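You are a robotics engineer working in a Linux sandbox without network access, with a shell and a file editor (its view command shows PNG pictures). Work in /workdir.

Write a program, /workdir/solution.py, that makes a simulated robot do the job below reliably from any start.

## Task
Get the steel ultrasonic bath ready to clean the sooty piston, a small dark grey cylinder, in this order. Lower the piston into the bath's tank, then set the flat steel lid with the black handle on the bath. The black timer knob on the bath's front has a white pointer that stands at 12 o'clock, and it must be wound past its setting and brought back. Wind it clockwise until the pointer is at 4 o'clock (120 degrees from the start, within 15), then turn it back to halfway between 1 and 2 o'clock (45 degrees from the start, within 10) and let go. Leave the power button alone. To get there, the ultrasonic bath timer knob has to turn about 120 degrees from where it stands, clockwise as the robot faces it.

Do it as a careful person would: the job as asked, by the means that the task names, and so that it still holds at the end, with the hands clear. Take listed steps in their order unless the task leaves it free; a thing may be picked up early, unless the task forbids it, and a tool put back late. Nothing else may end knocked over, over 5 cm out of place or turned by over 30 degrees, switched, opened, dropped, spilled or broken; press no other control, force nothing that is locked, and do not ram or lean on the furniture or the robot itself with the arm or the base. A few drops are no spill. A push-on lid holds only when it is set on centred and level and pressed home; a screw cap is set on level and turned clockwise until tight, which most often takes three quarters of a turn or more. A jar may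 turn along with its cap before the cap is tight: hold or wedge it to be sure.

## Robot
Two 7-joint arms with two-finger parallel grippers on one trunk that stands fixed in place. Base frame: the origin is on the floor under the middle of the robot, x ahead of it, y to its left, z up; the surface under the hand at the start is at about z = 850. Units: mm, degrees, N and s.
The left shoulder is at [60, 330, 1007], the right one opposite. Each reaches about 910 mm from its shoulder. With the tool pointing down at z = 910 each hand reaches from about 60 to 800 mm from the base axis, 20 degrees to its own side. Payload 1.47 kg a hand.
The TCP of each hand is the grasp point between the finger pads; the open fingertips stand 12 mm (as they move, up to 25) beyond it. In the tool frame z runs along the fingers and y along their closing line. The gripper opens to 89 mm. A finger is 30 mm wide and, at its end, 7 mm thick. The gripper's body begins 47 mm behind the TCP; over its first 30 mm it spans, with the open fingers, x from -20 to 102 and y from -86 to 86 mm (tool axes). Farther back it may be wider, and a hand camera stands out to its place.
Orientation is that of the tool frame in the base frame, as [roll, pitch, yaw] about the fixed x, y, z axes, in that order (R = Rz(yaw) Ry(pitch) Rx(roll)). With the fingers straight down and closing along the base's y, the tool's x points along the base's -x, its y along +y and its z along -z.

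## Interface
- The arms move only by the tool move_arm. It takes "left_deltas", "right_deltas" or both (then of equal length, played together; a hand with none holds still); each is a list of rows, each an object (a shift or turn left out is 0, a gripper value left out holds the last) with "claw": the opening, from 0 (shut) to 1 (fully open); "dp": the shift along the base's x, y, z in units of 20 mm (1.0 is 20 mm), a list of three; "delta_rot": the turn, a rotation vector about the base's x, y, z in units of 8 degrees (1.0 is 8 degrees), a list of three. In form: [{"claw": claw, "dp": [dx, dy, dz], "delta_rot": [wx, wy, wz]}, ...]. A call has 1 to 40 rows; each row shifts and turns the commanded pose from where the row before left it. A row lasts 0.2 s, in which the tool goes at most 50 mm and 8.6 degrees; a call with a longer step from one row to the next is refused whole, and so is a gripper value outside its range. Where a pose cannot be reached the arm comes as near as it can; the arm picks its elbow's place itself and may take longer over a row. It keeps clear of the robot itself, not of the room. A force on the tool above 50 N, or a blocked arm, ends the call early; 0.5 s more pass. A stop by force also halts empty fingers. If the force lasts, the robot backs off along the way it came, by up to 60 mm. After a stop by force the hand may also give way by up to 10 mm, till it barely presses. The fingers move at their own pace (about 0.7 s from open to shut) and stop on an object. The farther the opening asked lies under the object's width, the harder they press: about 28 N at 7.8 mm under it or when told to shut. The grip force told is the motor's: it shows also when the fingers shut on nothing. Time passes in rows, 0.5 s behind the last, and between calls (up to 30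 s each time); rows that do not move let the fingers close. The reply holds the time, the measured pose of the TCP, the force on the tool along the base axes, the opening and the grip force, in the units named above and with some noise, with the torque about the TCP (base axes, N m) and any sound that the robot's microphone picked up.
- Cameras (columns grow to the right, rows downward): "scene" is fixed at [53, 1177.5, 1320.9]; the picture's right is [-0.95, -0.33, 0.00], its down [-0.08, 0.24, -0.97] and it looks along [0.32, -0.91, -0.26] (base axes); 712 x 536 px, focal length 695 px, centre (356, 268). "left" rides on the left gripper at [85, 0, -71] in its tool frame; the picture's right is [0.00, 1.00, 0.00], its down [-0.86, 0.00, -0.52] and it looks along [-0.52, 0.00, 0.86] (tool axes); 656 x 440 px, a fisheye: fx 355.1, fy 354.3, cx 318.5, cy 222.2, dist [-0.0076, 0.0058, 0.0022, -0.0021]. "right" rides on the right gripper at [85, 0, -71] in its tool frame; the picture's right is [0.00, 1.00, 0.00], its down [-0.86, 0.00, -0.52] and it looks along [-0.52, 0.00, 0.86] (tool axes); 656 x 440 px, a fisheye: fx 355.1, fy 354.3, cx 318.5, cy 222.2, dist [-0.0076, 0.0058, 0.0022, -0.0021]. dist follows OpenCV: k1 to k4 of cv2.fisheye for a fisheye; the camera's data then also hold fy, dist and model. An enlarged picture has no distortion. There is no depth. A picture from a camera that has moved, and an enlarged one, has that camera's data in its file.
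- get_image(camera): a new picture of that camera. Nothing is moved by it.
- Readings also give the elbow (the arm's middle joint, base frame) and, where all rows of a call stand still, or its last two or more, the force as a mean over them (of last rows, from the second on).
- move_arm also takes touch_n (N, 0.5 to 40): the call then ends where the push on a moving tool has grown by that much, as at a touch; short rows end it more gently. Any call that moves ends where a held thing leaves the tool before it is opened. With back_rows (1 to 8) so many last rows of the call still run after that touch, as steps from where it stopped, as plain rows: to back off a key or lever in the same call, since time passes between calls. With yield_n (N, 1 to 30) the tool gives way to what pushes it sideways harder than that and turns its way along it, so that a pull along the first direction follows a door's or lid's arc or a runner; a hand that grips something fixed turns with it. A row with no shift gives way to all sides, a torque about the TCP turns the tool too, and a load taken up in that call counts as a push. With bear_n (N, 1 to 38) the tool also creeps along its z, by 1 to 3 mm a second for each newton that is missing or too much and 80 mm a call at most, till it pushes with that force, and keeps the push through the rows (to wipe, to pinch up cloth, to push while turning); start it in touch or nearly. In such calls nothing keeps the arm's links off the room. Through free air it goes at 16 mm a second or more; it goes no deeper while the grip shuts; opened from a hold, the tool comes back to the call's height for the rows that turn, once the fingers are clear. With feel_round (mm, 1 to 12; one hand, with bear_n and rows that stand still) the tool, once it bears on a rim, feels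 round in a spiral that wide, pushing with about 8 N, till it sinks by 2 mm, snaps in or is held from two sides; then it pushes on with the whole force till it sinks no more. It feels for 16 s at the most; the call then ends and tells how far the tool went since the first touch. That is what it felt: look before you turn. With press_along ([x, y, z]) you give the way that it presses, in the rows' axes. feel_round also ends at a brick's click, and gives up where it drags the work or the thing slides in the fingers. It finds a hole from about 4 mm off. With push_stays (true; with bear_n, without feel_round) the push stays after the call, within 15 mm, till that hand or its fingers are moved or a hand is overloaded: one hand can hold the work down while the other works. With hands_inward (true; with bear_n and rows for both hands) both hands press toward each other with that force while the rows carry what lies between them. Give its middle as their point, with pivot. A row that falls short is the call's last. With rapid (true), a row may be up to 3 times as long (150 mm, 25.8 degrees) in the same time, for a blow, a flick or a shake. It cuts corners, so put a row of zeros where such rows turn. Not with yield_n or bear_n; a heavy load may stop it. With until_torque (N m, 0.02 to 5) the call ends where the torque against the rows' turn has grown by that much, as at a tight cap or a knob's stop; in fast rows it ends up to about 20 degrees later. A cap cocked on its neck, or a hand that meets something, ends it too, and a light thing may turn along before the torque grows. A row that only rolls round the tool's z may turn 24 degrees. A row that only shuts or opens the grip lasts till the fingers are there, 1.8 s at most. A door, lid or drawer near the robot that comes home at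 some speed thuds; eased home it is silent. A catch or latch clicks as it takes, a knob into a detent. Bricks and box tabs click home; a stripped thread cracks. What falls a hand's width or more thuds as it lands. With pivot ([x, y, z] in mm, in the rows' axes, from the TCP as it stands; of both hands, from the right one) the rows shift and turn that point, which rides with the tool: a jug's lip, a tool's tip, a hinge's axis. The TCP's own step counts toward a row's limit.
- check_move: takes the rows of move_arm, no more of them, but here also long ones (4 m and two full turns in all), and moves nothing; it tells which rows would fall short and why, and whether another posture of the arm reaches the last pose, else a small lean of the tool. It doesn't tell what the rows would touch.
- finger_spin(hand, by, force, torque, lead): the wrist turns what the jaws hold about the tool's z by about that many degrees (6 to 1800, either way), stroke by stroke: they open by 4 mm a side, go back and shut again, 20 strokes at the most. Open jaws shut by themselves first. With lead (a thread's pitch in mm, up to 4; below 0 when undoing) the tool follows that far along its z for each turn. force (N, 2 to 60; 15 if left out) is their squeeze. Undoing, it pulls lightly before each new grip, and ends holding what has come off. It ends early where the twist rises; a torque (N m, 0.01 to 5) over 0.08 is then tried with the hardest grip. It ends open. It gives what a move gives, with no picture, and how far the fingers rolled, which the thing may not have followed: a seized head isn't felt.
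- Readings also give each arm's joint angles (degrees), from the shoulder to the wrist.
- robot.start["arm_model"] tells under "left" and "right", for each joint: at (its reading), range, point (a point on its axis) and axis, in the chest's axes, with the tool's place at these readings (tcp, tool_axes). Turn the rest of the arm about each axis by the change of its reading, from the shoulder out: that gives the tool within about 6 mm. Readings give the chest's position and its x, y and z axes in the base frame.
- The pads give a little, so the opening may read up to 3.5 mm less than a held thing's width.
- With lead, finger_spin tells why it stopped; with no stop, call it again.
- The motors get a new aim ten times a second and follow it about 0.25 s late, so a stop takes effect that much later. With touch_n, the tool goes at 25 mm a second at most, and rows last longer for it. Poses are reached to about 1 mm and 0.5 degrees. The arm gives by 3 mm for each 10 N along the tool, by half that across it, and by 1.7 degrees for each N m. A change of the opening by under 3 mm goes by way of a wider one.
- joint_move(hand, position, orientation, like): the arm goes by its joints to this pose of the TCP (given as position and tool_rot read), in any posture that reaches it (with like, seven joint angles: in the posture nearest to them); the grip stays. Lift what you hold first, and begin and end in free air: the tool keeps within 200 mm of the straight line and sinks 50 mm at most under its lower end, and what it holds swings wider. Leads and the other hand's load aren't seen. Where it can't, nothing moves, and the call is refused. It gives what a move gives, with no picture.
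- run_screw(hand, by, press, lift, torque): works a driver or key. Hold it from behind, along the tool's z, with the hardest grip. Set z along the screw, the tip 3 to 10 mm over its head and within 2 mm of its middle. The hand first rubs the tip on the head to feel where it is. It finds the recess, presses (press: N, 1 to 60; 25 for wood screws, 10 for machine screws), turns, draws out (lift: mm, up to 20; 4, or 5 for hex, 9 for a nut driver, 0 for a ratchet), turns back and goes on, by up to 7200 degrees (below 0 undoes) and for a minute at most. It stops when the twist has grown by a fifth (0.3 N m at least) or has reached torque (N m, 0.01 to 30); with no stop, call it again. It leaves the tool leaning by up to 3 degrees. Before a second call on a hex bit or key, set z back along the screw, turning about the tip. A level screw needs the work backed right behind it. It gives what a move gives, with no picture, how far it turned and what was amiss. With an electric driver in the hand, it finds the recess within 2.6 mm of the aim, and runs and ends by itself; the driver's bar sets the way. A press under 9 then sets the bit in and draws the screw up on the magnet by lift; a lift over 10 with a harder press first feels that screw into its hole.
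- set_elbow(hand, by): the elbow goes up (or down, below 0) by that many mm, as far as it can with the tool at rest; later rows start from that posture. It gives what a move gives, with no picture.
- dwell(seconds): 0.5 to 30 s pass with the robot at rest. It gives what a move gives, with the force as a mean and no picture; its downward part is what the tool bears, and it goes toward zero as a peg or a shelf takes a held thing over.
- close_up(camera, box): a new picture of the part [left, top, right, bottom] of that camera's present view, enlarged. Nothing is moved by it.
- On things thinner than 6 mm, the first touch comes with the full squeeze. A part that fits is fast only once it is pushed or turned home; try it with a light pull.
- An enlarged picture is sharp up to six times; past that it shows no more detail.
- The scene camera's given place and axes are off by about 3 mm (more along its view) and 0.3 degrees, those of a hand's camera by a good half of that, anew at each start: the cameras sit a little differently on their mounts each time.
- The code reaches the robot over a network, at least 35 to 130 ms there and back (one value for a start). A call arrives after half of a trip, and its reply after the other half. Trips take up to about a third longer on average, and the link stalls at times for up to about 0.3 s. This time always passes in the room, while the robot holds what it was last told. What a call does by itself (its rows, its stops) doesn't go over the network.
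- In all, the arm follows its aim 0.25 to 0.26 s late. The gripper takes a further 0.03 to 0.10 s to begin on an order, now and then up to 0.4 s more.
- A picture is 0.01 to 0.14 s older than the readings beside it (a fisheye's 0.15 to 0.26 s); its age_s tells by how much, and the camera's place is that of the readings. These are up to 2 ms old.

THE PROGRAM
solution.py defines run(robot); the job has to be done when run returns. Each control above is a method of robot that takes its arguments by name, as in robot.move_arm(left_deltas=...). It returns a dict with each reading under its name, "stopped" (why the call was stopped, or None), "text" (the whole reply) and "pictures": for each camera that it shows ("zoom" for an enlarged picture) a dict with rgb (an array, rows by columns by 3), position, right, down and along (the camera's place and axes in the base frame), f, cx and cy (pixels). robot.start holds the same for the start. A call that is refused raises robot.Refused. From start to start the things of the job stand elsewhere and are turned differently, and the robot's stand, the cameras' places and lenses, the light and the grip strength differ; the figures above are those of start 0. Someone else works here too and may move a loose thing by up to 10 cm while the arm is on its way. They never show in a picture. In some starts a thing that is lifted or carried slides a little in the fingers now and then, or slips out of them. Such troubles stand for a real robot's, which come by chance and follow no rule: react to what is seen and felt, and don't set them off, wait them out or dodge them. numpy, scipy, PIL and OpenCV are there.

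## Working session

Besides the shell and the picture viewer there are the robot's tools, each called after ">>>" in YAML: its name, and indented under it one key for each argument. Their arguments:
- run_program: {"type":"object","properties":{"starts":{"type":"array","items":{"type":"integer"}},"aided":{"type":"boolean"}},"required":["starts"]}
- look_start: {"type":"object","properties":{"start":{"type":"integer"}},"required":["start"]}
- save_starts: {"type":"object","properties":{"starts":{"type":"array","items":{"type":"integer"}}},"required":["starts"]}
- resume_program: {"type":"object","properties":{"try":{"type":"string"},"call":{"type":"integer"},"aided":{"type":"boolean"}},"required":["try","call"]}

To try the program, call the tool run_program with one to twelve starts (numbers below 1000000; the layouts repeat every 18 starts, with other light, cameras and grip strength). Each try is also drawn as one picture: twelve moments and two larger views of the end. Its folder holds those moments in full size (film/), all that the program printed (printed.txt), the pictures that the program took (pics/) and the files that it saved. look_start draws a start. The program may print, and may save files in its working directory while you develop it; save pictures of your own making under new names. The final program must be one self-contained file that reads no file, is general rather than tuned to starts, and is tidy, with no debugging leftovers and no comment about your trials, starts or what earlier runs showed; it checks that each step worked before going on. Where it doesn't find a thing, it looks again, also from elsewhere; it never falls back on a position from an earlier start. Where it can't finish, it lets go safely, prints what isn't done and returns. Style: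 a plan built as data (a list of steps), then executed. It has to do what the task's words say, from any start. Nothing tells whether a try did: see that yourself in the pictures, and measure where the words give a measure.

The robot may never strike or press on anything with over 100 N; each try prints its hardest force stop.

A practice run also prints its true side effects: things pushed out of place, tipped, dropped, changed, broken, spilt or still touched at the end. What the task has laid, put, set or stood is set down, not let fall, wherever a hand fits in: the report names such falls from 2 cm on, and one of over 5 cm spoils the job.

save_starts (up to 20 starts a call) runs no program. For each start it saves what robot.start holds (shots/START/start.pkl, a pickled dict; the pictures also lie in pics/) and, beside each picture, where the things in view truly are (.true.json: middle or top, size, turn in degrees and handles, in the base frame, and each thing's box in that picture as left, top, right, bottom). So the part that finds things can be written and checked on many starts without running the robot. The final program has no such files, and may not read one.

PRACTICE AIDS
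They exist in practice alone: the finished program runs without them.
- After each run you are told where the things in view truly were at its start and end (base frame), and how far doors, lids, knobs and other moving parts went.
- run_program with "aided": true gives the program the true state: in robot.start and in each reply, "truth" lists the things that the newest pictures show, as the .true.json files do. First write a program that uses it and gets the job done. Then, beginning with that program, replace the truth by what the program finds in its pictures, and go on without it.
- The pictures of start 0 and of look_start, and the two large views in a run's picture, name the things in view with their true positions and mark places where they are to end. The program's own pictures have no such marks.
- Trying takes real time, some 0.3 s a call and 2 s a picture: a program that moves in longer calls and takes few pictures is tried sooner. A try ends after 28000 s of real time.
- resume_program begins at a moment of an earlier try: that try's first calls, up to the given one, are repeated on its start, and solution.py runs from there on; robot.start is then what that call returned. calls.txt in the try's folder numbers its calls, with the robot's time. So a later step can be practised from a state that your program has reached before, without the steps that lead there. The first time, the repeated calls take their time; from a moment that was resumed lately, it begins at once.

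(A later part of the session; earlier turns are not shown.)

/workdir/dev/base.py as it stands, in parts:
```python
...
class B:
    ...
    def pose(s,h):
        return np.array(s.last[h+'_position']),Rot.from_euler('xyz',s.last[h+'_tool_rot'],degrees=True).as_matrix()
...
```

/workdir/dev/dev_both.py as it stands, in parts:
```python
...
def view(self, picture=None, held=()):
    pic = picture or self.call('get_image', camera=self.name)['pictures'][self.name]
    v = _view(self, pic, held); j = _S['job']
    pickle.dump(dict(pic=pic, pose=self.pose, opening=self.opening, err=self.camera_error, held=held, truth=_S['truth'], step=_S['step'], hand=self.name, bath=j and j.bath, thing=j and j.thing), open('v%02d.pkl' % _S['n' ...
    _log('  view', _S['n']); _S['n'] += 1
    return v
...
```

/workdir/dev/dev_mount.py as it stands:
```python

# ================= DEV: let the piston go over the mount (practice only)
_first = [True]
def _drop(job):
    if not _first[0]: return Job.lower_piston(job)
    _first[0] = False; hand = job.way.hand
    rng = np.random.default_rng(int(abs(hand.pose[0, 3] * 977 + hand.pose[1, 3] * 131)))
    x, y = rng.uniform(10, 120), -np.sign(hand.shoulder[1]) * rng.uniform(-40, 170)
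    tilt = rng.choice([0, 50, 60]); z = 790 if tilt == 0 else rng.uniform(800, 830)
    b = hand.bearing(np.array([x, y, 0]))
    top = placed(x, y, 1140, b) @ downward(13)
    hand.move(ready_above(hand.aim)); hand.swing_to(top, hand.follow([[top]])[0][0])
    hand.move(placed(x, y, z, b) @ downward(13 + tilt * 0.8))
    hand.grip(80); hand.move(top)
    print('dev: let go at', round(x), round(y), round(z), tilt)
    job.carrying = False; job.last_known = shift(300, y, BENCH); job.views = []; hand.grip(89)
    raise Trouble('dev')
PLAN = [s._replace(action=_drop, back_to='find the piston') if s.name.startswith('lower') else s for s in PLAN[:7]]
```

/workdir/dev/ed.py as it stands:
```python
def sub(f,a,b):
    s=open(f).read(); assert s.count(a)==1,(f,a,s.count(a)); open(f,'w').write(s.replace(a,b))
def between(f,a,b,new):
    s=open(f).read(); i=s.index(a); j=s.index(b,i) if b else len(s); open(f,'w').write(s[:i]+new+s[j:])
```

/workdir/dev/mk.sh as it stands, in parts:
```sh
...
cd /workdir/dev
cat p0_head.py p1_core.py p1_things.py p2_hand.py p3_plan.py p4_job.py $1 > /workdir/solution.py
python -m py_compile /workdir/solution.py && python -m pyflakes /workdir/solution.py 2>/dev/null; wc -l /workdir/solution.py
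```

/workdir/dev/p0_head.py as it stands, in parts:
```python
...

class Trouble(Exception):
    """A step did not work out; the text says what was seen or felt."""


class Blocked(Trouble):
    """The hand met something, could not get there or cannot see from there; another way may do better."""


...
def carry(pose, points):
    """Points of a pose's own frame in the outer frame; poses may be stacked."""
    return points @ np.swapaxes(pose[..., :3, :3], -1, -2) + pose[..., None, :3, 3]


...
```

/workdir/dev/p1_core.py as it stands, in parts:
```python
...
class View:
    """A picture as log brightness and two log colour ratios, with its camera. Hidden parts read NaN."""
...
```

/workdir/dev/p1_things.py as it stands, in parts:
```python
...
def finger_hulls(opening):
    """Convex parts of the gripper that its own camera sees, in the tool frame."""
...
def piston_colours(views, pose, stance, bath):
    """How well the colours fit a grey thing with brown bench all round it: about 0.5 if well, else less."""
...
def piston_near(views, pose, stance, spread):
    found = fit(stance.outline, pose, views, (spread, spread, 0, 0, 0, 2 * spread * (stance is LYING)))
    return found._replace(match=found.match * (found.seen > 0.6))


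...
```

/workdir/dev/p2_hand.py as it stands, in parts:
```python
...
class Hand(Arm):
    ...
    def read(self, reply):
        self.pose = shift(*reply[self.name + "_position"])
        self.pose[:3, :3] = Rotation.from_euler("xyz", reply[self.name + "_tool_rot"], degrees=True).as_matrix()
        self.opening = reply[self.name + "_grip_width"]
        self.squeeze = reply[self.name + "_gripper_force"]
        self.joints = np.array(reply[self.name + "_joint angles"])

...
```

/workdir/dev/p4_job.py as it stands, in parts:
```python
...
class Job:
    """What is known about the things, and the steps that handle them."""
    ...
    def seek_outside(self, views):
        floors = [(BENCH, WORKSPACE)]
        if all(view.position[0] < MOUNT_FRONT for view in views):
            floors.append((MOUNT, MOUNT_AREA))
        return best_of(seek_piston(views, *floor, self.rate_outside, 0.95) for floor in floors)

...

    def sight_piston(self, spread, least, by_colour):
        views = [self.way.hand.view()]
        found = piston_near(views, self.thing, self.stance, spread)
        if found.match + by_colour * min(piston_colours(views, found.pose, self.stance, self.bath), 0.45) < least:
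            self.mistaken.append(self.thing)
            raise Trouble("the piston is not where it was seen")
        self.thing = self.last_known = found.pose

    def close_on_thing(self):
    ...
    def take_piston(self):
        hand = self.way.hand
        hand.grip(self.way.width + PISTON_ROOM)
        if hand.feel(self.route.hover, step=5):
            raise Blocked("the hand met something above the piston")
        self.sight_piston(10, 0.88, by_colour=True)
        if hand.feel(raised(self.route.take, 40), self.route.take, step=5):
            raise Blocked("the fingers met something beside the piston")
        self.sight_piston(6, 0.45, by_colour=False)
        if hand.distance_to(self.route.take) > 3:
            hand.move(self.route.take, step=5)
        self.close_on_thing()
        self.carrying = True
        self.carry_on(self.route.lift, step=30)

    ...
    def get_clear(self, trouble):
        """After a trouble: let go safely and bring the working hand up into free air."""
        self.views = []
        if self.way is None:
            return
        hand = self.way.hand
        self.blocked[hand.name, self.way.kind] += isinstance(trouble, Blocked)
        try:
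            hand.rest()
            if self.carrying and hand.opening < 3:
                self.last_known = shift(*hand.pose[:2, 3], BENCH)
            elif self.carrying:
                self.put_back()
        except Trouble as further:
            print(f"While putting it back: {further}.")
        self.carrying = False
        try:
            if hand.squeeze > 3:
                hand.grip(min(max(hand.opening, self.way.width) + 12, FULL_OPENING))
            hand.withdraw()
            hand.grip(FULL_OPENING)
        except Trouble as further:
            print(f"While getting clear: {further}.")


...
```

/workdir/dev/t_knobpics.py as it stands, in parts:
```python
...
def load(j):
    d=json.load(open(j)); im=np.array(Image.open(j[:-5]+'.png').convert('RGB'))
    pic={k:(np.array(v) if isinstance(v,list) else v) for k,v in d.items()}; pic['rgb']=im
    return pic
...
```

```bash
cd /workdir; cut -c1-220 runs/035_start13/log.txt | grep -v dwell | sed -n 25,130p
```

```text
    33.9 l move_ 1  [ 247.4 -104.4  895.2] F [ 0.7 -0.5 -0.2] w 39.2 g 28.0 q [ 61  -2   6 136   0  33   0]  
    37.3 l move_ 9  [ 247.1 -106.2 1099.2] F [-0.1  0.2 -1. ] w 39.2 g 27.8 q [ 64 -11   3 111   1  67   0]  
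  view 4
    held [-5.   0.  20.6] yaw -79.0 tilt 0
    ok cpu 0.3 bath [649.5 157.9] -1.4 thing [ 247.8 -105.   873.5] 
# lower the piston into the tank
    38.6 l move_ 3  [ 248.4 -106.3 1139.3] F [ 0.2  0.3 -1.1] w 39.2 g 27.8 q [ 63 -10   3 104   1  74   0]  
    40.0 l joint 0  [ 104.3 -134.5 1139.6] F [ 0.1  0.8 -0.5] w 39.2 g 28.2 q [ 82 -12   2 105   1  74   0]  
    42.8 l move_ 11  [ 105.4 -135.5  804.1] F [ 0.1  0.4 -0.2] w 39.2 g 27.9 q [ 88  28  -4 158  -1 -59   2]  
    44.0 l move_ 1  [  99.7 -136.4  805.5] F [-8.7 -1.3  2.9] w 79.2 g 0.0 q [ 90  28  -4 158   1 -59   1]  
    46.8 l move_ 11  [ 104.6 -133.7 1139.6] F [-0.2 -0.5 -0.4] w 80.0 g 0.0 q [ 77 -12   6 105   2  74  -2]  
    47.7 l move_ 1  [ 104.8 -134.5 1139.4] F [ 0.2  0.6 -0.5] w 88.8 g 0.1 q [ 77 -12   6 105   2  74  -2]  
!! dev
    49.6 l move_ 1  [ 104.8 -134.5 1139.4] F [0.  0.2 0.5] w 88.8 g 0.2 q [ 77 -12   6 105   2  74  -2]  
# find the piston
    52.0 l joint 0  [ 360.2  270.1 1149.8] F [-0.2 -0.6  0.4] w 88.8 g 0.0 q [ 12 -31   0 115   0  96   0]  
    55.2 l move_ 13  [ 168.7  628.9 1150. ] F [-0.5 -0.2 -0.2] w 88.8 g 0.2 q [-20 -36 -31 112 -18  99  20]  
    57.2 r joint 0  [ 276.  -152.8 1219.6] F [0.1 0.3 0.3] w 88.9 g 0.1 q [ 38 -42   1 114   0  93  -1]  
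  view 5
    seek (array([155.8, 302.2, 870. ]), 'lying', np.float64(0.96))
    62.2 r joint 0  [  47.1  -50.6 1219.9] F [ 1.1 -1.1 -0.1] w 88.9 g 0.0 q [ 89 -45   2 116   2  91  -2]  
  view 6
    seek (array([543.5, 189.2, 873.5]), 'upended', np.float64(1.09))
    seek (array([ 104.8, -129.2,  760. ]), 'lying', np.float64(1.25))
    ok cpu 8.8 bath [649.5 157.9] -1.4 thing [ 104.8 -129.2  760. ] lying
# reach for the piston
    73.8 r joint 0  [ 359.8 -270.3 1150.3] F [ 0.5 -1.   0.2] w 88.9 g 0.1 q [ 11 -30   0 115   0  96   0]  
    77.0 r move_ 13  [ 169.3 -630.4 1149.6] F [0.1 0.3 0.2] w 88.9 g 0.0 q [-20 -35 -31 112 -18  99  20]  
    79.8 l joint 0  [ 104.6 -129.5 1140.2] F [0.6 0.8 0.9] w 88.8 g 0.1 q [ 85  -1   6  90 -13  93  99]  
    check left hand would fall short: row 2, 3, 4 (row 2: the arm would meet the other arm; short by 145.0 mm and 0.0 degrees; another posture of the arm reache
    80.8 l joint 0  [ 105.2 -128.6 1139.8] F [0.  0.8 0.5] w 88.8 g 0.1 q [ 86   0   7  90 -16  94 101]  
    check left hand would fall short: row 2, 3, 4 (row 2: the arm would meet the other arm; short by 150.0 mm and 0.0 degrees; another posture of the arm reache
    81.7 l joint 0  [ 105.6 -129.5 1139.4] F [-0.4 -0.4 -0.4] w 88.8 g 0.0 q [ 87   0   8  90 -20  94 103]  
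    check left hand would fall short: row 2, 3, 4 (row 2: the arm would meet the other arm; short by 149.0 mm and 0.0 degrees; another posture of the arm reache
    82.6 l joint 0  [ 105.7 -129.5 1139.6] F [-0.7  0.   1. ] w 88.8 g 0.1 q [ 87   0   8  90 -20  94 103]  
    check left hand would fall short: row 2, 3, 4 (row 2: the arm would meet the other arm; short by 152.0 mm and 0.0 degrees; another posture of the arm reache
    83.5 l joint 0  [ 105.9 -129.6 1139.5] F [-0.4 -0.9  0. ] w 88.8 g 0.1 q [ 88   1   9  90 -24  96 104]  
    check left hand would fall short: row 2, 3, 4 (row 2: the arm would meet the other arm; short by 158.0 mm and 0.0 degrees; another posture of the arm reache
    85.5 l joint 0  [  92.9 -131.5 1139.5] F [ 0.6 -0.7  0.3] w 88.8 g 0.1 q [ 94   6  15  89 -42 104 113]  
    check left hand would fall short: row 2, 3, 4 (row 2: the arm would meet the other arm; short by 223.0 mm and 0.0 degrees; another posture of the arm reache
    86.5 l joint 0  [  95.3 -130.7 1139.6] F [-0.4  0.2  1.1] w 88.8 g 0.0 q [ 90   4  13  89 -34 100 110]  
    check left hand would fall short: row 2, 3, 4 (row 2: the arm would meet the other arm; short by 207.0 mm and 0.0 degrees; another posture of the arm reache
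    87.6 l joint 0  [  97.7 -130.6 1140.2] F [ 0.7  0.1 -0.5] w 88.8 g 0.1 q [ 87   2  11  89 -24  96 106]  
    check left hand would fall short: row 2, 3, 4 (row 2: the arm would meet the other arm; short by 187.0 mm and 0.0 degrees; another posture of the arm reache
    88.6 l joint 0  [ 100.8 -129.8 1140.2] F [ 0.  -1.3  0.3] w 88.8 g 0.1 q [ 84   0   9  89 -15  94 100]  
    check left hand would fall short: row 2, 3, 4 (row 2: the arm would meet the other arm; short by 157.0 mm and 0.0 degrees; another posture of the arm reache
    91.6 l joint 0  [ 360.1  270.2 1149.6] F [ 0.2 -0.3  0.4] w 88.8 g 0.1 q [ 11 -30   0 115   0  96   0]  
    94.8 l move_ 13  [ 169.2  628.8 1148.7] F [0.2 0.4 0.7] w 88.8 g 0.1 q [-21 -36 -31 113 -18  99  21]  
    98.0 r joint 0  [  93.3 -131.2 1140.4] F [-0.5  0.6 -0.2] w 88.9 g 0.0 q [105 -52  15 138 -32 104 100]  
    check every row is in reach
    way right ('moving', 47.0, 0) clear 42.7 cost -0.23
    99.2 r move_ 1  [  93.1 -131.2 1140.4] F [-0.1  0.2  0.5] w 72.9 g 0.1 q [105 -52  15 138 -32 104 100]  
   107.8 r move_ 40 5.0 [  93.4 -130.7  939.7] F [-0.5 -0.2  0. ] w 72.9 g 0.0 q [108 -51  19 168 -28  80 119]  
   110.8 r move_ 12 5.0 [  93.5 -131.5  880.1] F [ 0.3 -1.1  0. ] w 72.9 g 0.1 q [106 -43  21 173 -29  69 128]  
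  view 7
    fit lying [ 100.5 -129.   760. ] yaw 6.1 tilt 0.0 m 0.76 s 1.00
   115.9 r move_ 22 5.0 [  88.2 -129.6  770.2] F [-1.  -0.8 -0.2] w 72.9 g 0.1 q [ 90  -7  30 171 -51  50 160]  
  view 8
    fit lying [ 100.4 -128.6  760. ] yaw 5.7 tilt 0.0 m 0.79 s 1.00
   117.8 r move_ 1  [  89.  -129.5  770.3] F [-0.7 -0.9 -0.1] w 46.9 g 27.5 q [ 90  -8  30 171 -52  50 159]  
   122.0 r move_ 13  [  88.8 -129.7 1080.2] F [ 0.8  0.4 -1.2] w 46.9 g 27.9 q [105 -52  17 146 -29  99 107]  
  view 9
    held [ 1.6 -0.1 20.1] yaw -175.0 tilt 90
   128.8 r move_ 30 5.0 [ 236.2 -105.6 1079.3] F [ 0.5  0.5 -0.5] w 46.9 g 27.4 q [ 98 -58  -7 152 -51  86  93]  
   136.9 r move_ 39 5.0 [ 236.1 -105.7  905.6] F [ 0.2 -0.8 -0.2] w 46.9 g 27.8 q [ 94 -48 -15 174 -65  64 115] stopped in row 38 (right hand): the force on the tool changed by as much as was asked; the commanded pose no
!! the piston did not come to rest where it should
   141.3 r move_ 14  [ 137.4 -115.3 1139.6] F [ 0.5  0.2 -0.6] w 46.9 g 28.2 q [106 -51   7 139 -39 103  99]  
   145.5 r move_ 18  [  88.7 -129.4  796.3] F [ 3.  -0.5  2.6] w 46.9 g 28.3 q [ 98 -16  24 172 -43  54 151]  
   146.5 r move_ 7 4 [  89.  -129.9  796.1] F [-0.6 -0.3 -1.2] w 46.9 g 28.2 q [ 98 -16  24 172 -43  54 151] stopped in row 2 (right hand): the force on the tool changed by as much as was asked; the commanded pose now li
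   147.5 r move_ 1  [  88.9 -129.3  795.9] F [ 0.2 -0.5  0. ] w 59.2 g 0.0 q [ 98 -16  24 172 -43  54 151]  
   151.7 r move_ 18  [  -9.1 -139.2 1140.1] F [ 0.1 -0.4 -0.5] w 59.2 g 0.0 q [112 -37  24 125 -24 114 118]  
   152.8 r move_ 1  [  -9.1 -139.2 1140. ] F [ 0.2 -0.3  0.5] w 88.8 g 0.0 q [112 -37  24 125 -24 114 118]  
# find the piston
   156.1 r joint 0  [ 115.   -55.1 1220.6] F [-0.5  0.3 -0.5] w 88.8 g 0.1 q [ 76 -33   1 105   1 103  -1]  
  view 10
    seek None
    seek (array([  89.7, -132.1,  760. ]), 'lying', np.float64(1.31))
    ok cpu 5.1 bath [649.5 157.9] -1.4 thing [  89.7 -132.1  760. ] lying
# reach for the piston
   166.0 r joint 0  [ 360.  -270.5 1149.5] F [-1.2  0.1  0. ] w 88.8 g 0.0 q [ 11 -30   0 115   0  96   0]  
   169.2 r move_ 13  [ 168.3 -630.9 1150. ] F [-0.2  0.8 -0.2] w 88.8 g 0.1 q [-20 -36 -31 112 -18  99  20]  
   173.0 l joint 0  [  91.4 -131.5 1140.5] F [1.1 1.5 0. ] w 88.8 g 0.0 q [ 82  -1  11  90 -13  93  98]  
    check left hand would fall short: row 2, 3, 4 (row 2: the arm would meet the other arm; short by 180.0 mm and 0.0 degrees; another posture of the arm reache
   174.1 l joint 0  [  91.1 -132.5 1140.2] F [ 0.   0.8 -0.4] w 88.8 g 0.0 q [ 82   0  13  90 -17  93 100]  
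    check left hand would fall short: row 2, 3, 4 (row 2: the arm would meet the other arm; short by 184.0 mm and 0.0 degrees; another posture of the arm reache
   175.2 l joint 0  [  91.1 -132.1 1140.4] F [-0.7  1.   0.6] w 88.8 g 0.1 q [ 84   0  14  90 -21  94 102]  
    check left hand would fall short: row 2, 3, 4 (row 2: the arm would meet the other arm; short by 189.0 mm and 0.0 degrees; another posture of the arm reache
   176.8 l joint 0  [  90.3 -132.4 1140.3] F [-0.8  0.   0.1] w 88.8 g 0.1 q [ 84   0  14  90 -21  94 102]  
    check left hand would fall short: row 2, 3, 4 (row 2: the arm would meet the other arm; short by 192.0 mm and 0.0 degrees; another posture of the arm reache
   177.7 l joint 0  [  90.2 -131.5 1140.6] F [ 0.2  0.7 -0.1] w 88.8 g 0.0 q [ 84   1  15  90 -24  95 104]  
    check left hand would fall short: row 2, 3, 4 (row 2: the arm would meet the other arm; short by 193.0 mm and 0.0 degrees; another posture of the arm reache
   179.8 l joint 0  [  78.6 -132.9 1140.1] F [ 0.4 -0.3 -0.3] w 88.8 g 0.1 q [ 99   6  11  90 -42 103 112]  
    check left hand would fall short: row 2, 3, 4, 5 (row 2: the arm would meet the other arm; short by 235.0 mm and 0.0 degrees; another posture of the arm rea
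   180.8 l joint 0  [  80.2 -133.3 1140. ] F [0.2 0.  0.9] w 88.8 g 0.1 q [ 96   4  10  89 -34  99 109]  
    check left hand would fall short: row 2, 3, 4 (row 2: the arm would meet the other arm; short by 223.0 mm and 0.0 degrees; another posture of the arm reache
   181.8 l joint 0  [  82.4 -132.5 1140.8] F [ 0.9 -0.4  0.5] w 88.8 g 0.0 q [ 92   2   8  89 -24  96 104]  
    check left hand would fall short: row 2, 3, 4 (row 2: the arm would meet the other arm; short by 213.0 mm and 0.0 degrees; another posture of the arm reache
   182.9 l joint 0  [  85.4 -132.  1140.1] F [1.1 0.1 0.6] w 88.8 g 0.1 q [ 89   0   6  90 -15  93 100]  
    check left hand would fall short: row 2, 3, 4 (row 2: the arm would meet the other arm; short by 197.0 mm and 0.0 degrees; another posture of the arm reache
   187.4 l joint 0  [  90.2 -132.  1139.8] F [0.1 0.5 0.4] w 88.8 g 0.0 q [ 80  -1   6  90   0  91 -88]  
    check left hand would fall short: row 2, 3, 4 (row 2: the arm would meet the other arm; short by 182.0 mm and 0.0 degrees; another posture of the arm reache
   190.0 l joint 0  [ 360.   269.8 1149.9] F [ 0.6 -1.   0.1] w 88.8 g 0.0 q [ 12 -31  -1 115   0  95 -88]  
   193.2 l move_ 13  [ 169.5  630.5 1150. ] F [0.5 0.4 0.2] w 88.8 g 0.0 q [-19 -36 -32 112 -18  99 -67]  
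   196.5 r joint 0  [  78.1 -133.  1140.2] F [-0.6  0.1 -0.4] w 88.8 g 0.1 q [109 -48  15 135 -32 108 106]  
    check every row is in reach
    way right ('moving', 47.0, 0) clear 59.8 cost -0.23
```

```bash
cd /workdir; python - <<'EOF'
import pickle, numpy as np, cv2, sys
from PIL import Image
sys.path.insert(0,'/workdir')
ims=[]
for n in (6,7):
    d=pickle.load(open(f'runs/035_start0/v{n:02d}.pkl','rb'))
    print(d['truth'].get('sooty piston'))
    im=(255*(d['pic']['rgb']/255.)**0.6).astype(np.uint8); ims.append(im)
Image.fromarray(np.hstack(ims)).save('/tmp/p.png')
EOF
```

```text
{'name': 'sooty piston', 'centre': [35.0, -83.0, 760.0], 'size': [40.0, 40.0, 47.0], 'yaw': 1.0, 'tilt': 90, 'foot_top_z': [736.0, 783.0]}
{'name': 'sooty piston', 'centre': [35.0, -83.0, 760.0], 'size': [40.0, 40.0, 47.0], 'yaw': 1.0, 'tilt': 90, 'foot_top_z': [736.0, 783.0]}
```

View /tmp/p.png

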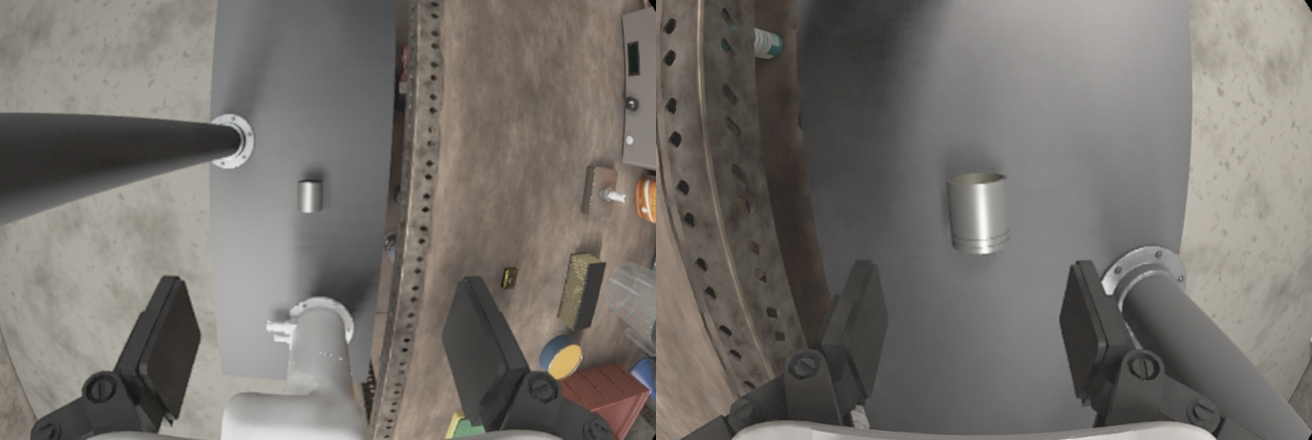

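```bash
cd /workdir; python - <<'EOF'
import pickle, numpy as np, sys, glob, re
sys.path.insert(0,'/workdir')
src=''.join(open(f'dev/{p}.py').read() for p in 'p0_head p1_core p1_things p2_hand p3_plan p4_job'.split())
open('/tmp/S4.py','w').write(src); sys.path.insert(0,'/tmp'); import S4 as S
np.set_printoptions(precision=1,suppress=True)
for f in sorted(glob.glob('runs/03[3-5]_start*/v*.pkl')):
    d=pickle.load(open(f,'rb'))
    if d['step'] not in ('pick up the piston','reach for the piston','to the far side') or d['opening']<60 or d['opening']>80: continue
    if d['pose'][2,3]-d['thing'][2,3]<80: continue
    hidden=[S.carry(d['pose'],p) for p in (*S.finger_hulls(d['opening']),*d['held'])]
    v=S.View(d['pic'],d['pose'][:3,:3]@d['err'],hidden)
    j=S.Job.__new__(S.Job); j.bath=d['bath']; j.last_known=d['thing']; j.mistaken=[d['thing']]
    r=j.seek_outside([v]); t=d['truth'].get('sooty piston')
    print(f[5:], 'expected',d['thing'][:3,3],'truth',t and (t['centre'],t['tilt']),'found',r and (r.pose[:3,3],r.stance.outline.__name__[:-8],round(r.match,2)))
EOF
```

```text
033_start14/v02.pkl expected [ 473.4 -180.2  873.5] truth ([474.0, -181.0, 873.0], 0) found (array([ 476. , -181.2,  873.5]), 'standing', np.float64(1.35))
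033_start14/v06.pkl expected [ 441.9 -213.4  870. ] truth ([443.0, -215.0, 870.0], 90) found (array([ 441.5, -212.8,  870. ]), 'lying', np.float64(1.4))
033_start9/v02.pkl expected [296.7 -47.8 873.5] truth ([296.0, -49.0, 873.0], 0) found (array([296. , -48.1, 873.5]), 'standing', np.float64(1.27))
033_start9/v20.pkl expected [548.3  15.7 873.5] truth ([333.0, -476.0, 870.0], 90) found (array([553.1, 259.5, 870. ]), 'lying', np.float64(1.01))
034_start16/v02.pkl expected [415.6 -57.6 873.5] truth ([416.0, -58.0, 873.0], 0) found (array([415.2, -59.6, 873.5]), 'standing', np.float64(1.59))
034_start16/v05.pkl expected [498.4 -21.5 873.5] truth ([499.0, -19.0, 873.0], 0) found (array([499.8, -18.7, 873.5]), 'standing', np.float64(1.4))
034_start6/v02.pkl expected [ 316.1 -277.7  873.5] truth ([315.0, -278.0, 873.0], 0) found (array([ 315.3, -278.1,  873.5]), 'standing', np.float64(1.43))
034_start6/v12.pkl expected [321.2  19.7 873.5] truth ([321.0, 20.0, 873.0], 180) found (array([319.9,  19.7, 873.5]), 'upended', np.float64(1.35))
034_start6/v15.pkl expected [350.4 -37.9 870. ] truth ([345.0, -38.0, 870.0], 90) found (array([344.4, -39.5, 870. ]), 'lying', np.float64(1.42))
034_start9/v02.pkl expected [296.8 -47.8 873.5] truth ([296.0, -49.0, 873.0], 0) found (array([295.1, -48.4, 873.5]), 'standing', np.float64(1.36))
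034_start9/v06.pkl expected [ 300.8 -427.4  873.5] truth ([302.0, -429.0, 873.0], 0) found (array([ 300.7, -428.5,  873.5]), 'standing', np.float64(1.48))
034_start9/v10.pkl expected [292.2 -51.5 873.5] truth ([295.0, -51.0, 873.0], 0) found (array([295. , -50.4, 873.5]), 'standing', np.float64(1.29))
035_start0/v02.pkl expected [229.2   8.7 873.5] truth ([229.0, 7.0, 873.0], 0) found (array([230. ,   6.4, 873.5]), 'standing', np.float64(1.21))
035_start0/v07.pkl expected [ 39.1 -83.2 763.5] truth ([35.0, -83.0, 760.0], 90) found (array([ 36.8, -84.1, 760. ]), 'lying', np.float64(1.18))
035_start0/v112.pkl expected [140.3 -61.7 760. ] truth ([36.0, -82.0, 760.0], 90) found None
035_start0/v17.pkl expected [499.9 -23.4 870. ] truth ([35.0, -83.0, 760.0], 90) found None
035_start0/v27.pkl expected [ 496.5 -149.7  870. ] truth ([35.0, -83.0, 760.0], 90) found None
035_start0/v55.pkl expected [ 39.4 -83.  763.5] truth ([36.0, -83.0, 760.0], 90) found (array([ 37.4, -83.8, 760. ]), 'lying', np.float64(1.16))
035_start0/v65.pkl expected [ 290. -890.  870.] truth ([36.0, -83.0, 760.0], 90) found None
035_start0/v84.pkl expected [131.7   8.7 873.5] truth ([36.0, -83.0, 760.0], 90) found (array([ 35.8, -83.6, 760. ]), 'lying', np.float64(1.36))
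035_start1/v02.pkl expected [ 278.8 -200.4  873.5] truth ([279.0, -201.0, 873.0], 0) found (array([ 278.7, -202.1,  873.5]), 'standing', np.float64(1.39))
035_start1/v06.pkl expected [ 278.1 -200.4  873.5] truth ([276.0, -200.0, 873.0], 0) found (array([ 275.2, -200.6,  873.5]), 'standing', np.float64(1.49))
035_start1/v10.pkl expected [354.6 -83.2 873.5] truth ([347.0, -80.0, 870.0], 90) found (array([346.3, -80.1, 870. ]), 'lying', np.float64(1.64))
035_start1/v13.pkl expected [347.  -78.7 870. ] truth ([347.0, -80.0, 870.0], 90) found (array([347. , -80.4, 870. ]), 'lying', np.float64(1.54))
035_start1/v18.pkl expected [376.  11. 870.] truth ([393.0, 9.0, 870.0], 90) found (array([393.4,   8.6, 870. ]), 'lying', np.float64(1.55))
035_start1/v21.pkl expected [394.   11.4 870. ] truth ([393.0, 9.0, 870.0], 90) found (array([393.5,   9. , 870. ]), 'lying', np.float64(1.58))
035_start13/v02.pkl expected [ 247.2 -103.3  873.5] truth ([247.0, -105.0, 873.0], 0) found (array([ 247.5, -104.8,  873.5]), 'standing', np.float64(1.41))
035_start13/v07.pkl expected [ 104.8 -129.2  760. ] truth ([103.0, -127.0, 760.0], 90) found (array([ 100.5, -129. ,  760. ]), 'lying', np.float64(1.25))
035_start13/v11.pkl expected [  89.7 -132.1  760. ] truth ([88.0, -130.0, 760.0], 90) found (array([  84.4, -131.6,  760. ]), 'lying', np.float64(1.28))
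035_start13/v15.pkl expected [ 254.8 -103.6  870. ] truth ([256.0, -101.0, 870.0], 90) found None
035_start8/v02.pkl expected [ 247.4 -207.5  873.5] truth ([248.0, -206.0, 873.0], 0) found (array([ 247.7, -205.3,  873.5]), 'standing', np.float64(1.62))
035_start8/v07.pkl expected [ 27.7  40.3 763.5] truth ([31.0, 42.0, 763.0], 0) found (array([ 28.3,  42.3, 763.5]), 'standing', np.float64(1.44))
```

```bash
cd /workdir/dev; python - <<'EOF'
from ed import *
sub('p0_head.py','''class Trouble(Exception):
    """A step did not work out; the text says what was seen or felt."""
''','''class Trouble(Exception):
    """A step did not work out; the text says what was seen or felt, and any views show how things stand now."""

    def __init__(self, text, views=()):
        super().__init__(text)
        self.views = views
''')
sub('p4_job.py','''    def sight_piston(self, spread, least, by_colour):
        views = [self.way.hand.view()]
        found = piston_near(views, self.thing, self.stance, spread)
        if found.match + by_colour * min(piston_colours(views, found.pose, self.stance, self.bath), 0.45) < least:
            self.mistaken.append(self.thing)
            raise Trouble("the piston is not where it was seen")
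        self.thing = self.last_known = found.pose
''','''    def sight_piston_from_above(self):
        views = [self.way.hand.view()]
        found = piston_near(views, self.thing, self.stance, 10)
        if found.match + min(piston_colours(views, found.pose, self.stance, self.bath), 0.45) < 0.88:
            self.mistaken.append(self.thing)
            raise Trouble("the piston is not as it was seen", views)
        self.thing = self.last_known = found.pose

    def sight_piston_between_fingers(self):
        found = piston_near([self.way.hand.view()], self.thing, self.stance, 6)
        if found.match < 0.45:
            self.mistaken.append(self.thing)
            raise Trouble("the piston is not between the fingers")
        self.thing = self.last_known = found.pose
''')
sub('p4_job.py','self.sight_piston(10, 0.88, by_colour=True)','self.sight_piston_from_above()')
sub('p4_job.py','self.sight_piston(6, 0.45, by_colour=False)','self.sight_piston_between_fingers()')
sub('p4_job.py','''        """After a trouble: let go safely and bring the working hand up into free air."""
        self.views = []
''','''        """After a trouble: let go safely and bring the working hand up into free air."""
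        self.views = trouble.views
''')
EOF
grep -n "self.views" p4_job.py; cat dev_mount.py dev_tail.py > dev_both.py; ./mk.sh dev_both.py; cd ..; cut -c1-200 runs/035_start1/log.txt | grep -v 'dwell\|  view' | sed -n 22,60p;  cut -c1-200 runs/035_start13/log.txt | grep -v 'dwell\|check' | sed -n 95,150p
```

```text
15:        self.views = [hand.view(robot.start["pictures"][hand.name]) for hand in self.hands]
48:        if self.views:
49:            yield self.views
63:                self.views = [hand.view()]
64:                yield self.views
172:        self.views = []
336:        self.views = trouble.views
1446 /workdir/solution.py
    38.5 l move_ 9  [ 278.7 -203.6 1099.7] F [-0.3  0.  -0.6] w 39.3 g 27.6 q [64  9  5 88 -1 70  0]  
    held [-6.8  0.  21.7] yaw 34.0 tilt 0
    ok cpu 0.2 bath [649.9 159.3] 0.2 thing [ 278.8 -202.6  873.5] 
# lower the piston into the tank
    40.0 l move_ 3  [ 279.  -204.5 1139.6] F [ 0.  -0.4  0.1] w 39.3 g 27.6 q [63 11  5 79 -1 77  1]  
    41.3 l joint 0  [  63.6 -156.5 1140.8] F [ 0.5 -0.2 -0.6] w 39.3 g 28.1 q [ 87  -8   2 101   0  74   0]  
    42.6 l move_ 11  [  67.7 -158.6 1046.9] F [-0.8  0.5 -0.8] w 39.3 g 27.6 q [ 86 -16   3 128   2  43  -2]  
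!! the left hand fell short by 238 mm and 29 degrees
    45.8 l move_ 7  [  63.9 -119.2 1140.2] F [ 0.6 -0.4  0.1] w 39.3 g 28.0 q [ 85 -24   4 120   2  59  -2]  
    50.4 l move_ 20  [ 276.5 -201.   922.3] F [-0.2  0.  -0.2] w 39.3 g 27.9 q [ 76  14  -8 112   2  42  -1]  
    52.5 l move_ 15 4 [ 276.6 -201.6  896.1] F [ 0.   0.  -0.2] w 39.3 g 28.2 q [ 75  16  -8 113   3  38  -1] stopped in row 7 (left hand): the force on the tool changed by as much as was asked; the c
    53.5 l move_ 1  [ 276.5 -201.6  896. ] F [ 0.4  0.8 -0.7] w 51.5 g 0.1 q [ 75  16  -8 113   3  38  -1]  
    56.8 l move_ 13  [ 240.1 -115.1 1140.1] F [-0.6  0.7  0.7] w 51.5 g 0.0 q [ 74  -9  -5 102  -1  74   1]  
    58.0 l move_ 1  [ 240.1 -115.2 1140.1] F [ 0.  -0.9  0.7] w 88.3 g 0.1 q [ 74  -9  -5 102  -1  74   1]  
# find the piston
    60.3 l joint 0  [ 359.5  270.2 1150.4] F [ 0.5  0.  -0.4] w 88.3 g 0.1 q [ 11 -31   0 115   0  96   0]  
    63.5 l move_ 13  [ 171.2  629.2 1151.7] F [ 0.  -0.4 -0.6] w 88.3 g 0.1 q [-20 -35 -31 112 -17  99  21]  
    66.2 r joint 0  [ 302.4 -189.8 1219.9] F [ 0.4 -0.4 -0.9] w 88.5 g 0.1 q [ 29 -36   0 108   0 101   0]  
    seek (array([ 278.1, -200.4,  873.5]), 'standing', np.float64(1.52))
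    ok cpu 2.5 bath [649.9 159.3] 0.2 thing [ 278.1 -200.4  873.5] 
# reach for the piston
    74.2 r joint 0  [ 359.8 -270.2 1149.6] F [-0.6  0.4  0.6] w 88.5 g 0.0 q [ 11 -31   0 115   0  96   0]  
    77.4 r move_ 13  [ 169.2 -630.1 1150.5] F [-0.3 -0.5  0.7] w 88.5 g 0.0 q [-20 -36 -31 112 -18  99  20]  
    81.0 l joint 0  [ 279.2 -199.7 1140.1] F [ 0.3 -0.1  0.2] w 88.3 g 0.1 q [ 61  14   3  74   9  84 -49]  
    check every row is in reach
    way left ('piston', 40.0, 1) clear 13.6 cost 0.18
    ok cpu 2.5 bath [649.9 159.3] 0.2 thing [ 278.1 -200.4  873.5] 
# pick up the piston
    83.2 l move_ 1  [ 278.1 -200.5 1140. ] F [-0.6  0.6  0.4] w 65.6 g 0.0 q [ 61  14   4  74   9  84 -49]  
    89.2 l move_ 27 5.0 [ 277.6 -200.2 1004.9] F [-0.2 -0.1  0.3] w 65.6 g 0.0 q [ 64  12   0  98  11  61 -53]  
    fit standing [ 275.2 -200.6  873.5] yaw 0.0 tilt 0.0 m 0.92 s 1.00
    94.5 l move_ 22 5.0 [ 274.3 -201.   894.7] F [-0.5  0.3 -1. ] w 65.6 g 0.0 q [ 64  18   2 109  13  45 -56]  
    fit standing [ 275.  -200.9  873.5] yaw 0.0 tilt 0.0 m 0.87 s 1.00
    96.0 l move_ 1  [ 274.4 -200.9  895.1] F [-0.2  0.2  0.9] w 39.5 g 28.6 q [ 64  18   2 109  13  45 -56]  
    99.5 l move_ 9  [ 275.6 -200.  1101.4] F [ 0.2  0.  -0.2] w 39.5 g 28.3 q [ 61  12   3  83   9  77 -50]  
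    held [-6.8  0.4 20.4] yaw 34.0 tilt 0
    ok cpu 0.2 bath [649.9 159.3] 0.2 thing [ 275.  -200.9  873.5] 
# lower the piston into the tank
   102.6 l move_ 22  [ 426.6   41.1 1099.1] F [-0.2  0.  -1.3] w 0.1 g 19.0 q [ 50 -13 -10 112  -3  68   4] stopped in row 12 (left hand): the held thing left the tool; the commanded pose is now the m
   173.0 l joint 0  [  91.4 -131.5 1140.5] F [1.1 1.5 0. ] w 88.8 g 0.0 q [ 82  -1  11  90 -13  93  98]  
   174.1 l joint 0  [  91.1 -132.5 1140.2] F [ 0.   0.8 -0.4] w 88.8 g 0.0 q [ 82   0  13  90 -17  93 100]  
   175.2 l joint 0  [  91.1 -132.1 1140.4] F [-0.7  1.   0.6] w 88.8 g 0.1 q [ 84   0  14  90 -21  94 102]  
   176.8 l joint 0  [  90.3 -132.4 1140.3] F [-0.8  0.   0.1] w 88.8 g 0.1 q [ 84   0  14  90 -21  94 102]  
   177.7 l joint 0  [  90.2 -131.5 1140.6] F [ 0.2  0.7 -0.1] w 88.8 g 0.0 q [ 84   1  15  90 -24  95 104]  
   179.8 l joint 0  [  78.6 -132.9 1140.1] F [ 0.4 -0.3 -0.3] w 88.8 g 0.1 q [ 99   6  11  90 -42 103 112]  
   180.8 l joint 0  [  80.2 -133.3 1140. ] F [0.2 0.  0.9] w 88.8 g 0.1 q [ 96   4  10  89 -34  99 109]  
   181.8 l joint 0  [  82.4 -132.5 1140.8] F [ 0.9 -0.4  0.5] w 88.8 g 0.0 q [ 92   2   8  89 -24  96 104]  
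   182.9 l joint 0  [  85.4 -132.  1140.1] F [1.1 0.1 0.6] w 88.8 g 0.1 q [ 89   0   6  90 -15  93 100]  
   187.4 l joint 0  [  90.2 -132.  1139.8] F [0.1 0.5 0.4] w 88.8 g 0.0 q [ 80  -1   6  90   0  91 -88]  
   190.0 l joint 0  [ 360.   269.8 1149.9] F [ 0.6 -1.   0.1] w 88.8 g 0.0 q [ 12 -31  -1 115   0  95 -88]  
   193.2 l move_ 13  [ 169.5  630.5 1150. ] F [0.5 0.4 0.2] w 88.8 g 0.0 q [-19 -36 -32 112 -18  99 -67]  
   196.5 r joint 0  [  78.1 -133.  1140.2] F [-0.6  0.1 -0.4] w 88.8 g 0.1 q [109 -48  15 135 -32 108 106]  
    way right ('moving', 47.0, 0) clear 59.8 cost -0.23
   197.5 r move_ 1  [  77.9 -133.3 1140.3] F [-0.3  0.7  0.3] w 72.7 g 0.0 q [109 -48  15 135 -32 108 106]  
   206.2 r move_ 40 5.0 [  78.4 -133.4  939.8] F [-0.6 -0.6 -0.6] w 72.7 g 0.1 q [111 -46  18 165 -27  83 125]  
   209.1 r move_ 12 5.0 [  78.  -133.4  880.3] F [-0.5 -0.1  0. ] w 72.7 g 0.0 q [110 -38  20 170 -28  72 133]  
  view 11
    fit lying [  84.3 -131.6  760. ] yaw 5.6 tilt 0.0 m 0.78 s 1.00
   214.3 r move_ 22 5.0 [  72.1 -132.9  770.3] F [-0.3 -0.1  0.2] w 72.7 g 0.1 q [ 98  -6  26 169 -48  52 161]  
  view 12
    fit lying [  84.7 -131.5  760. ] yaw 5.3 tilt 0.0 m 0.75 s 1.00
   216.1 r move_ 1  [  72.  -133.   770.3] F [-0.6 -0.1 -0.3] w 47.0 g 28.2 q [ 98  -6  26 169 -48  52 161]  
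   220.4 r move_ 13  [  73.5 -133.3 1080.7] F [-0.1 -0.1  0.1] w 47.0 g 27.6 q [110 -50  16 145 -29 102 111]  
  view 13
    held [ 3.4  0.2 18.6] yaw -174.0 tilt 90
   227.7 r move_ 33 5.0 [ 235.3 -103.8 1079.4] F [-0.2  0.4 -1.1] w 47.0 g 27.7 q [103 -57  -9 151 -52  89  95]  
   236.1 r move_ 39 5.0 [ 235.6 -103.7  889.4] F [ 0.6  0.2 -0.9] w 47.0 g 27.4 q [100 -45 -20 173 -70  64 120]  
   238.4 r move_ 13 3 [ 235.6 -103.   880.4] F [-0.1  0.6  0.2] w 47.0 g 28.1 q [ 99 -42 -21 174 -72  62 122] stopped in row 9 (right hand): the force on the tool changed by as much as was asked; the 
   239.4 r move_ 1  [ 235.6 -103.   880.4] F [-0.7 -1.1  0.1] w 61.5 g 0.1 q [ 99 -42 -21 174 -72  62 122]  
   241.8 r move_ 9  [ 235.9 -102.7 1141.2] F [-0.2 -0.7 -0.4] w 61.5 g 0.2 q [102 -54  -7 141 -50  94  90]  
   242.8 r move_ 1  [ 235.9 -102.7 1141.1] F [ 0.5 -0.4 -0.2] w 88.6 g 0.1 q [102 -54  -7 141 -50  94  90]  
   245.5 r joint 0  [ 237.6 -113.8 1220.1] F [-0.1 -1.   0.3] w 88.6 g 0.0 q [ 49 -41   1 113   1  95  -1]  
  view 14
    seek (array([ 254.8, -103.6,  870. ]), 'lying', np.float64(1.34))
   252.8 r joint 0  [ 360.5 -270.7 1149.5] F [-0.1  0.5  0.1] w 88.6 g 0.1 q [ 11 -30   0 115   0  96   0]  
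   256.0 r move_ 13  [ 168.7 -629.1 1150.6] F [-0.3  0.6  0. ] w 88.6 g 0.0 q [-20 -36 -31 112 -18  99  20]  
   259.1 l joint 0  [ 255.7 -103.4 1140.1] F [0.  0.9 0.1] w 88.8 g 0.0 q [ 62 -10   2 103   4  75 -19]  
    way left ('piston', 40.0, 0) clear 8.8 cost 0.15
    ok cpu 7.7 bath [649.5 157.9] -1.4 thing [ 254.8 -103.6  870. ] lying
# pick up the piston
   260.9 l move_ 1  [ 255.  -103.7 1140.1] F [-0.5 -0.5  0.2] w 65.8 g 0.2 q [ 62 -10   2 103   4  75 -19]  
   267.3 l move_ 29 5.0 [ 254.6 -103.9  997.9] F [ 0.5  0.1 -0.8] w 65.8 g 0.0 q [ 61  -9   3 125   6  52 -21]  
  view 15
    fit lying [ 256.  -101.5  870. ] yaw 8.1 tilt 0.0 m 0.83 s 1.00
   272.5 l move_ 22 5.0 [ 255.8 -102.4  888. ] F [ 0.  -0.6  0. ] w 65.8 g 0.0 q [ 60   0   4 135   8  33 -23]  
  view 16
    fit lying [ 257.  -100.9  870. ] yaw 7.7 tilt 0.0 m 0.77 s 1.00
   273.8 l move_ 1  [ 255.9 -102.3  888.1] F [-0.5  0.7 -0.2] w 40.0 g 27.6 q [ 60   0   4 135   8  33 -23]  
   277.3 l move_ 9  [ 257.8 -101.7 1097.3] F [-0.5 -0.3 -1. ] w 40.0 g 28.0 q [ 63 -10   0 110   5  68 -20]  
  view 17
    held [-5.3  0.6 19.6] yaw -176.0 tilt 94
    ok cpu 0.3 bath [649.5 157.9] -1.4 thing [ 257.  -100.9  870. ] lying
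# lower the piston into the tank
   281.8 l move_ 19  [ 636.1  156.8 1096.3] F [-0.7 -0.1 -0.2] w 40.0 g 28.4 q [ 31  10 -13  90  -3  62  17]  
  view 18
```

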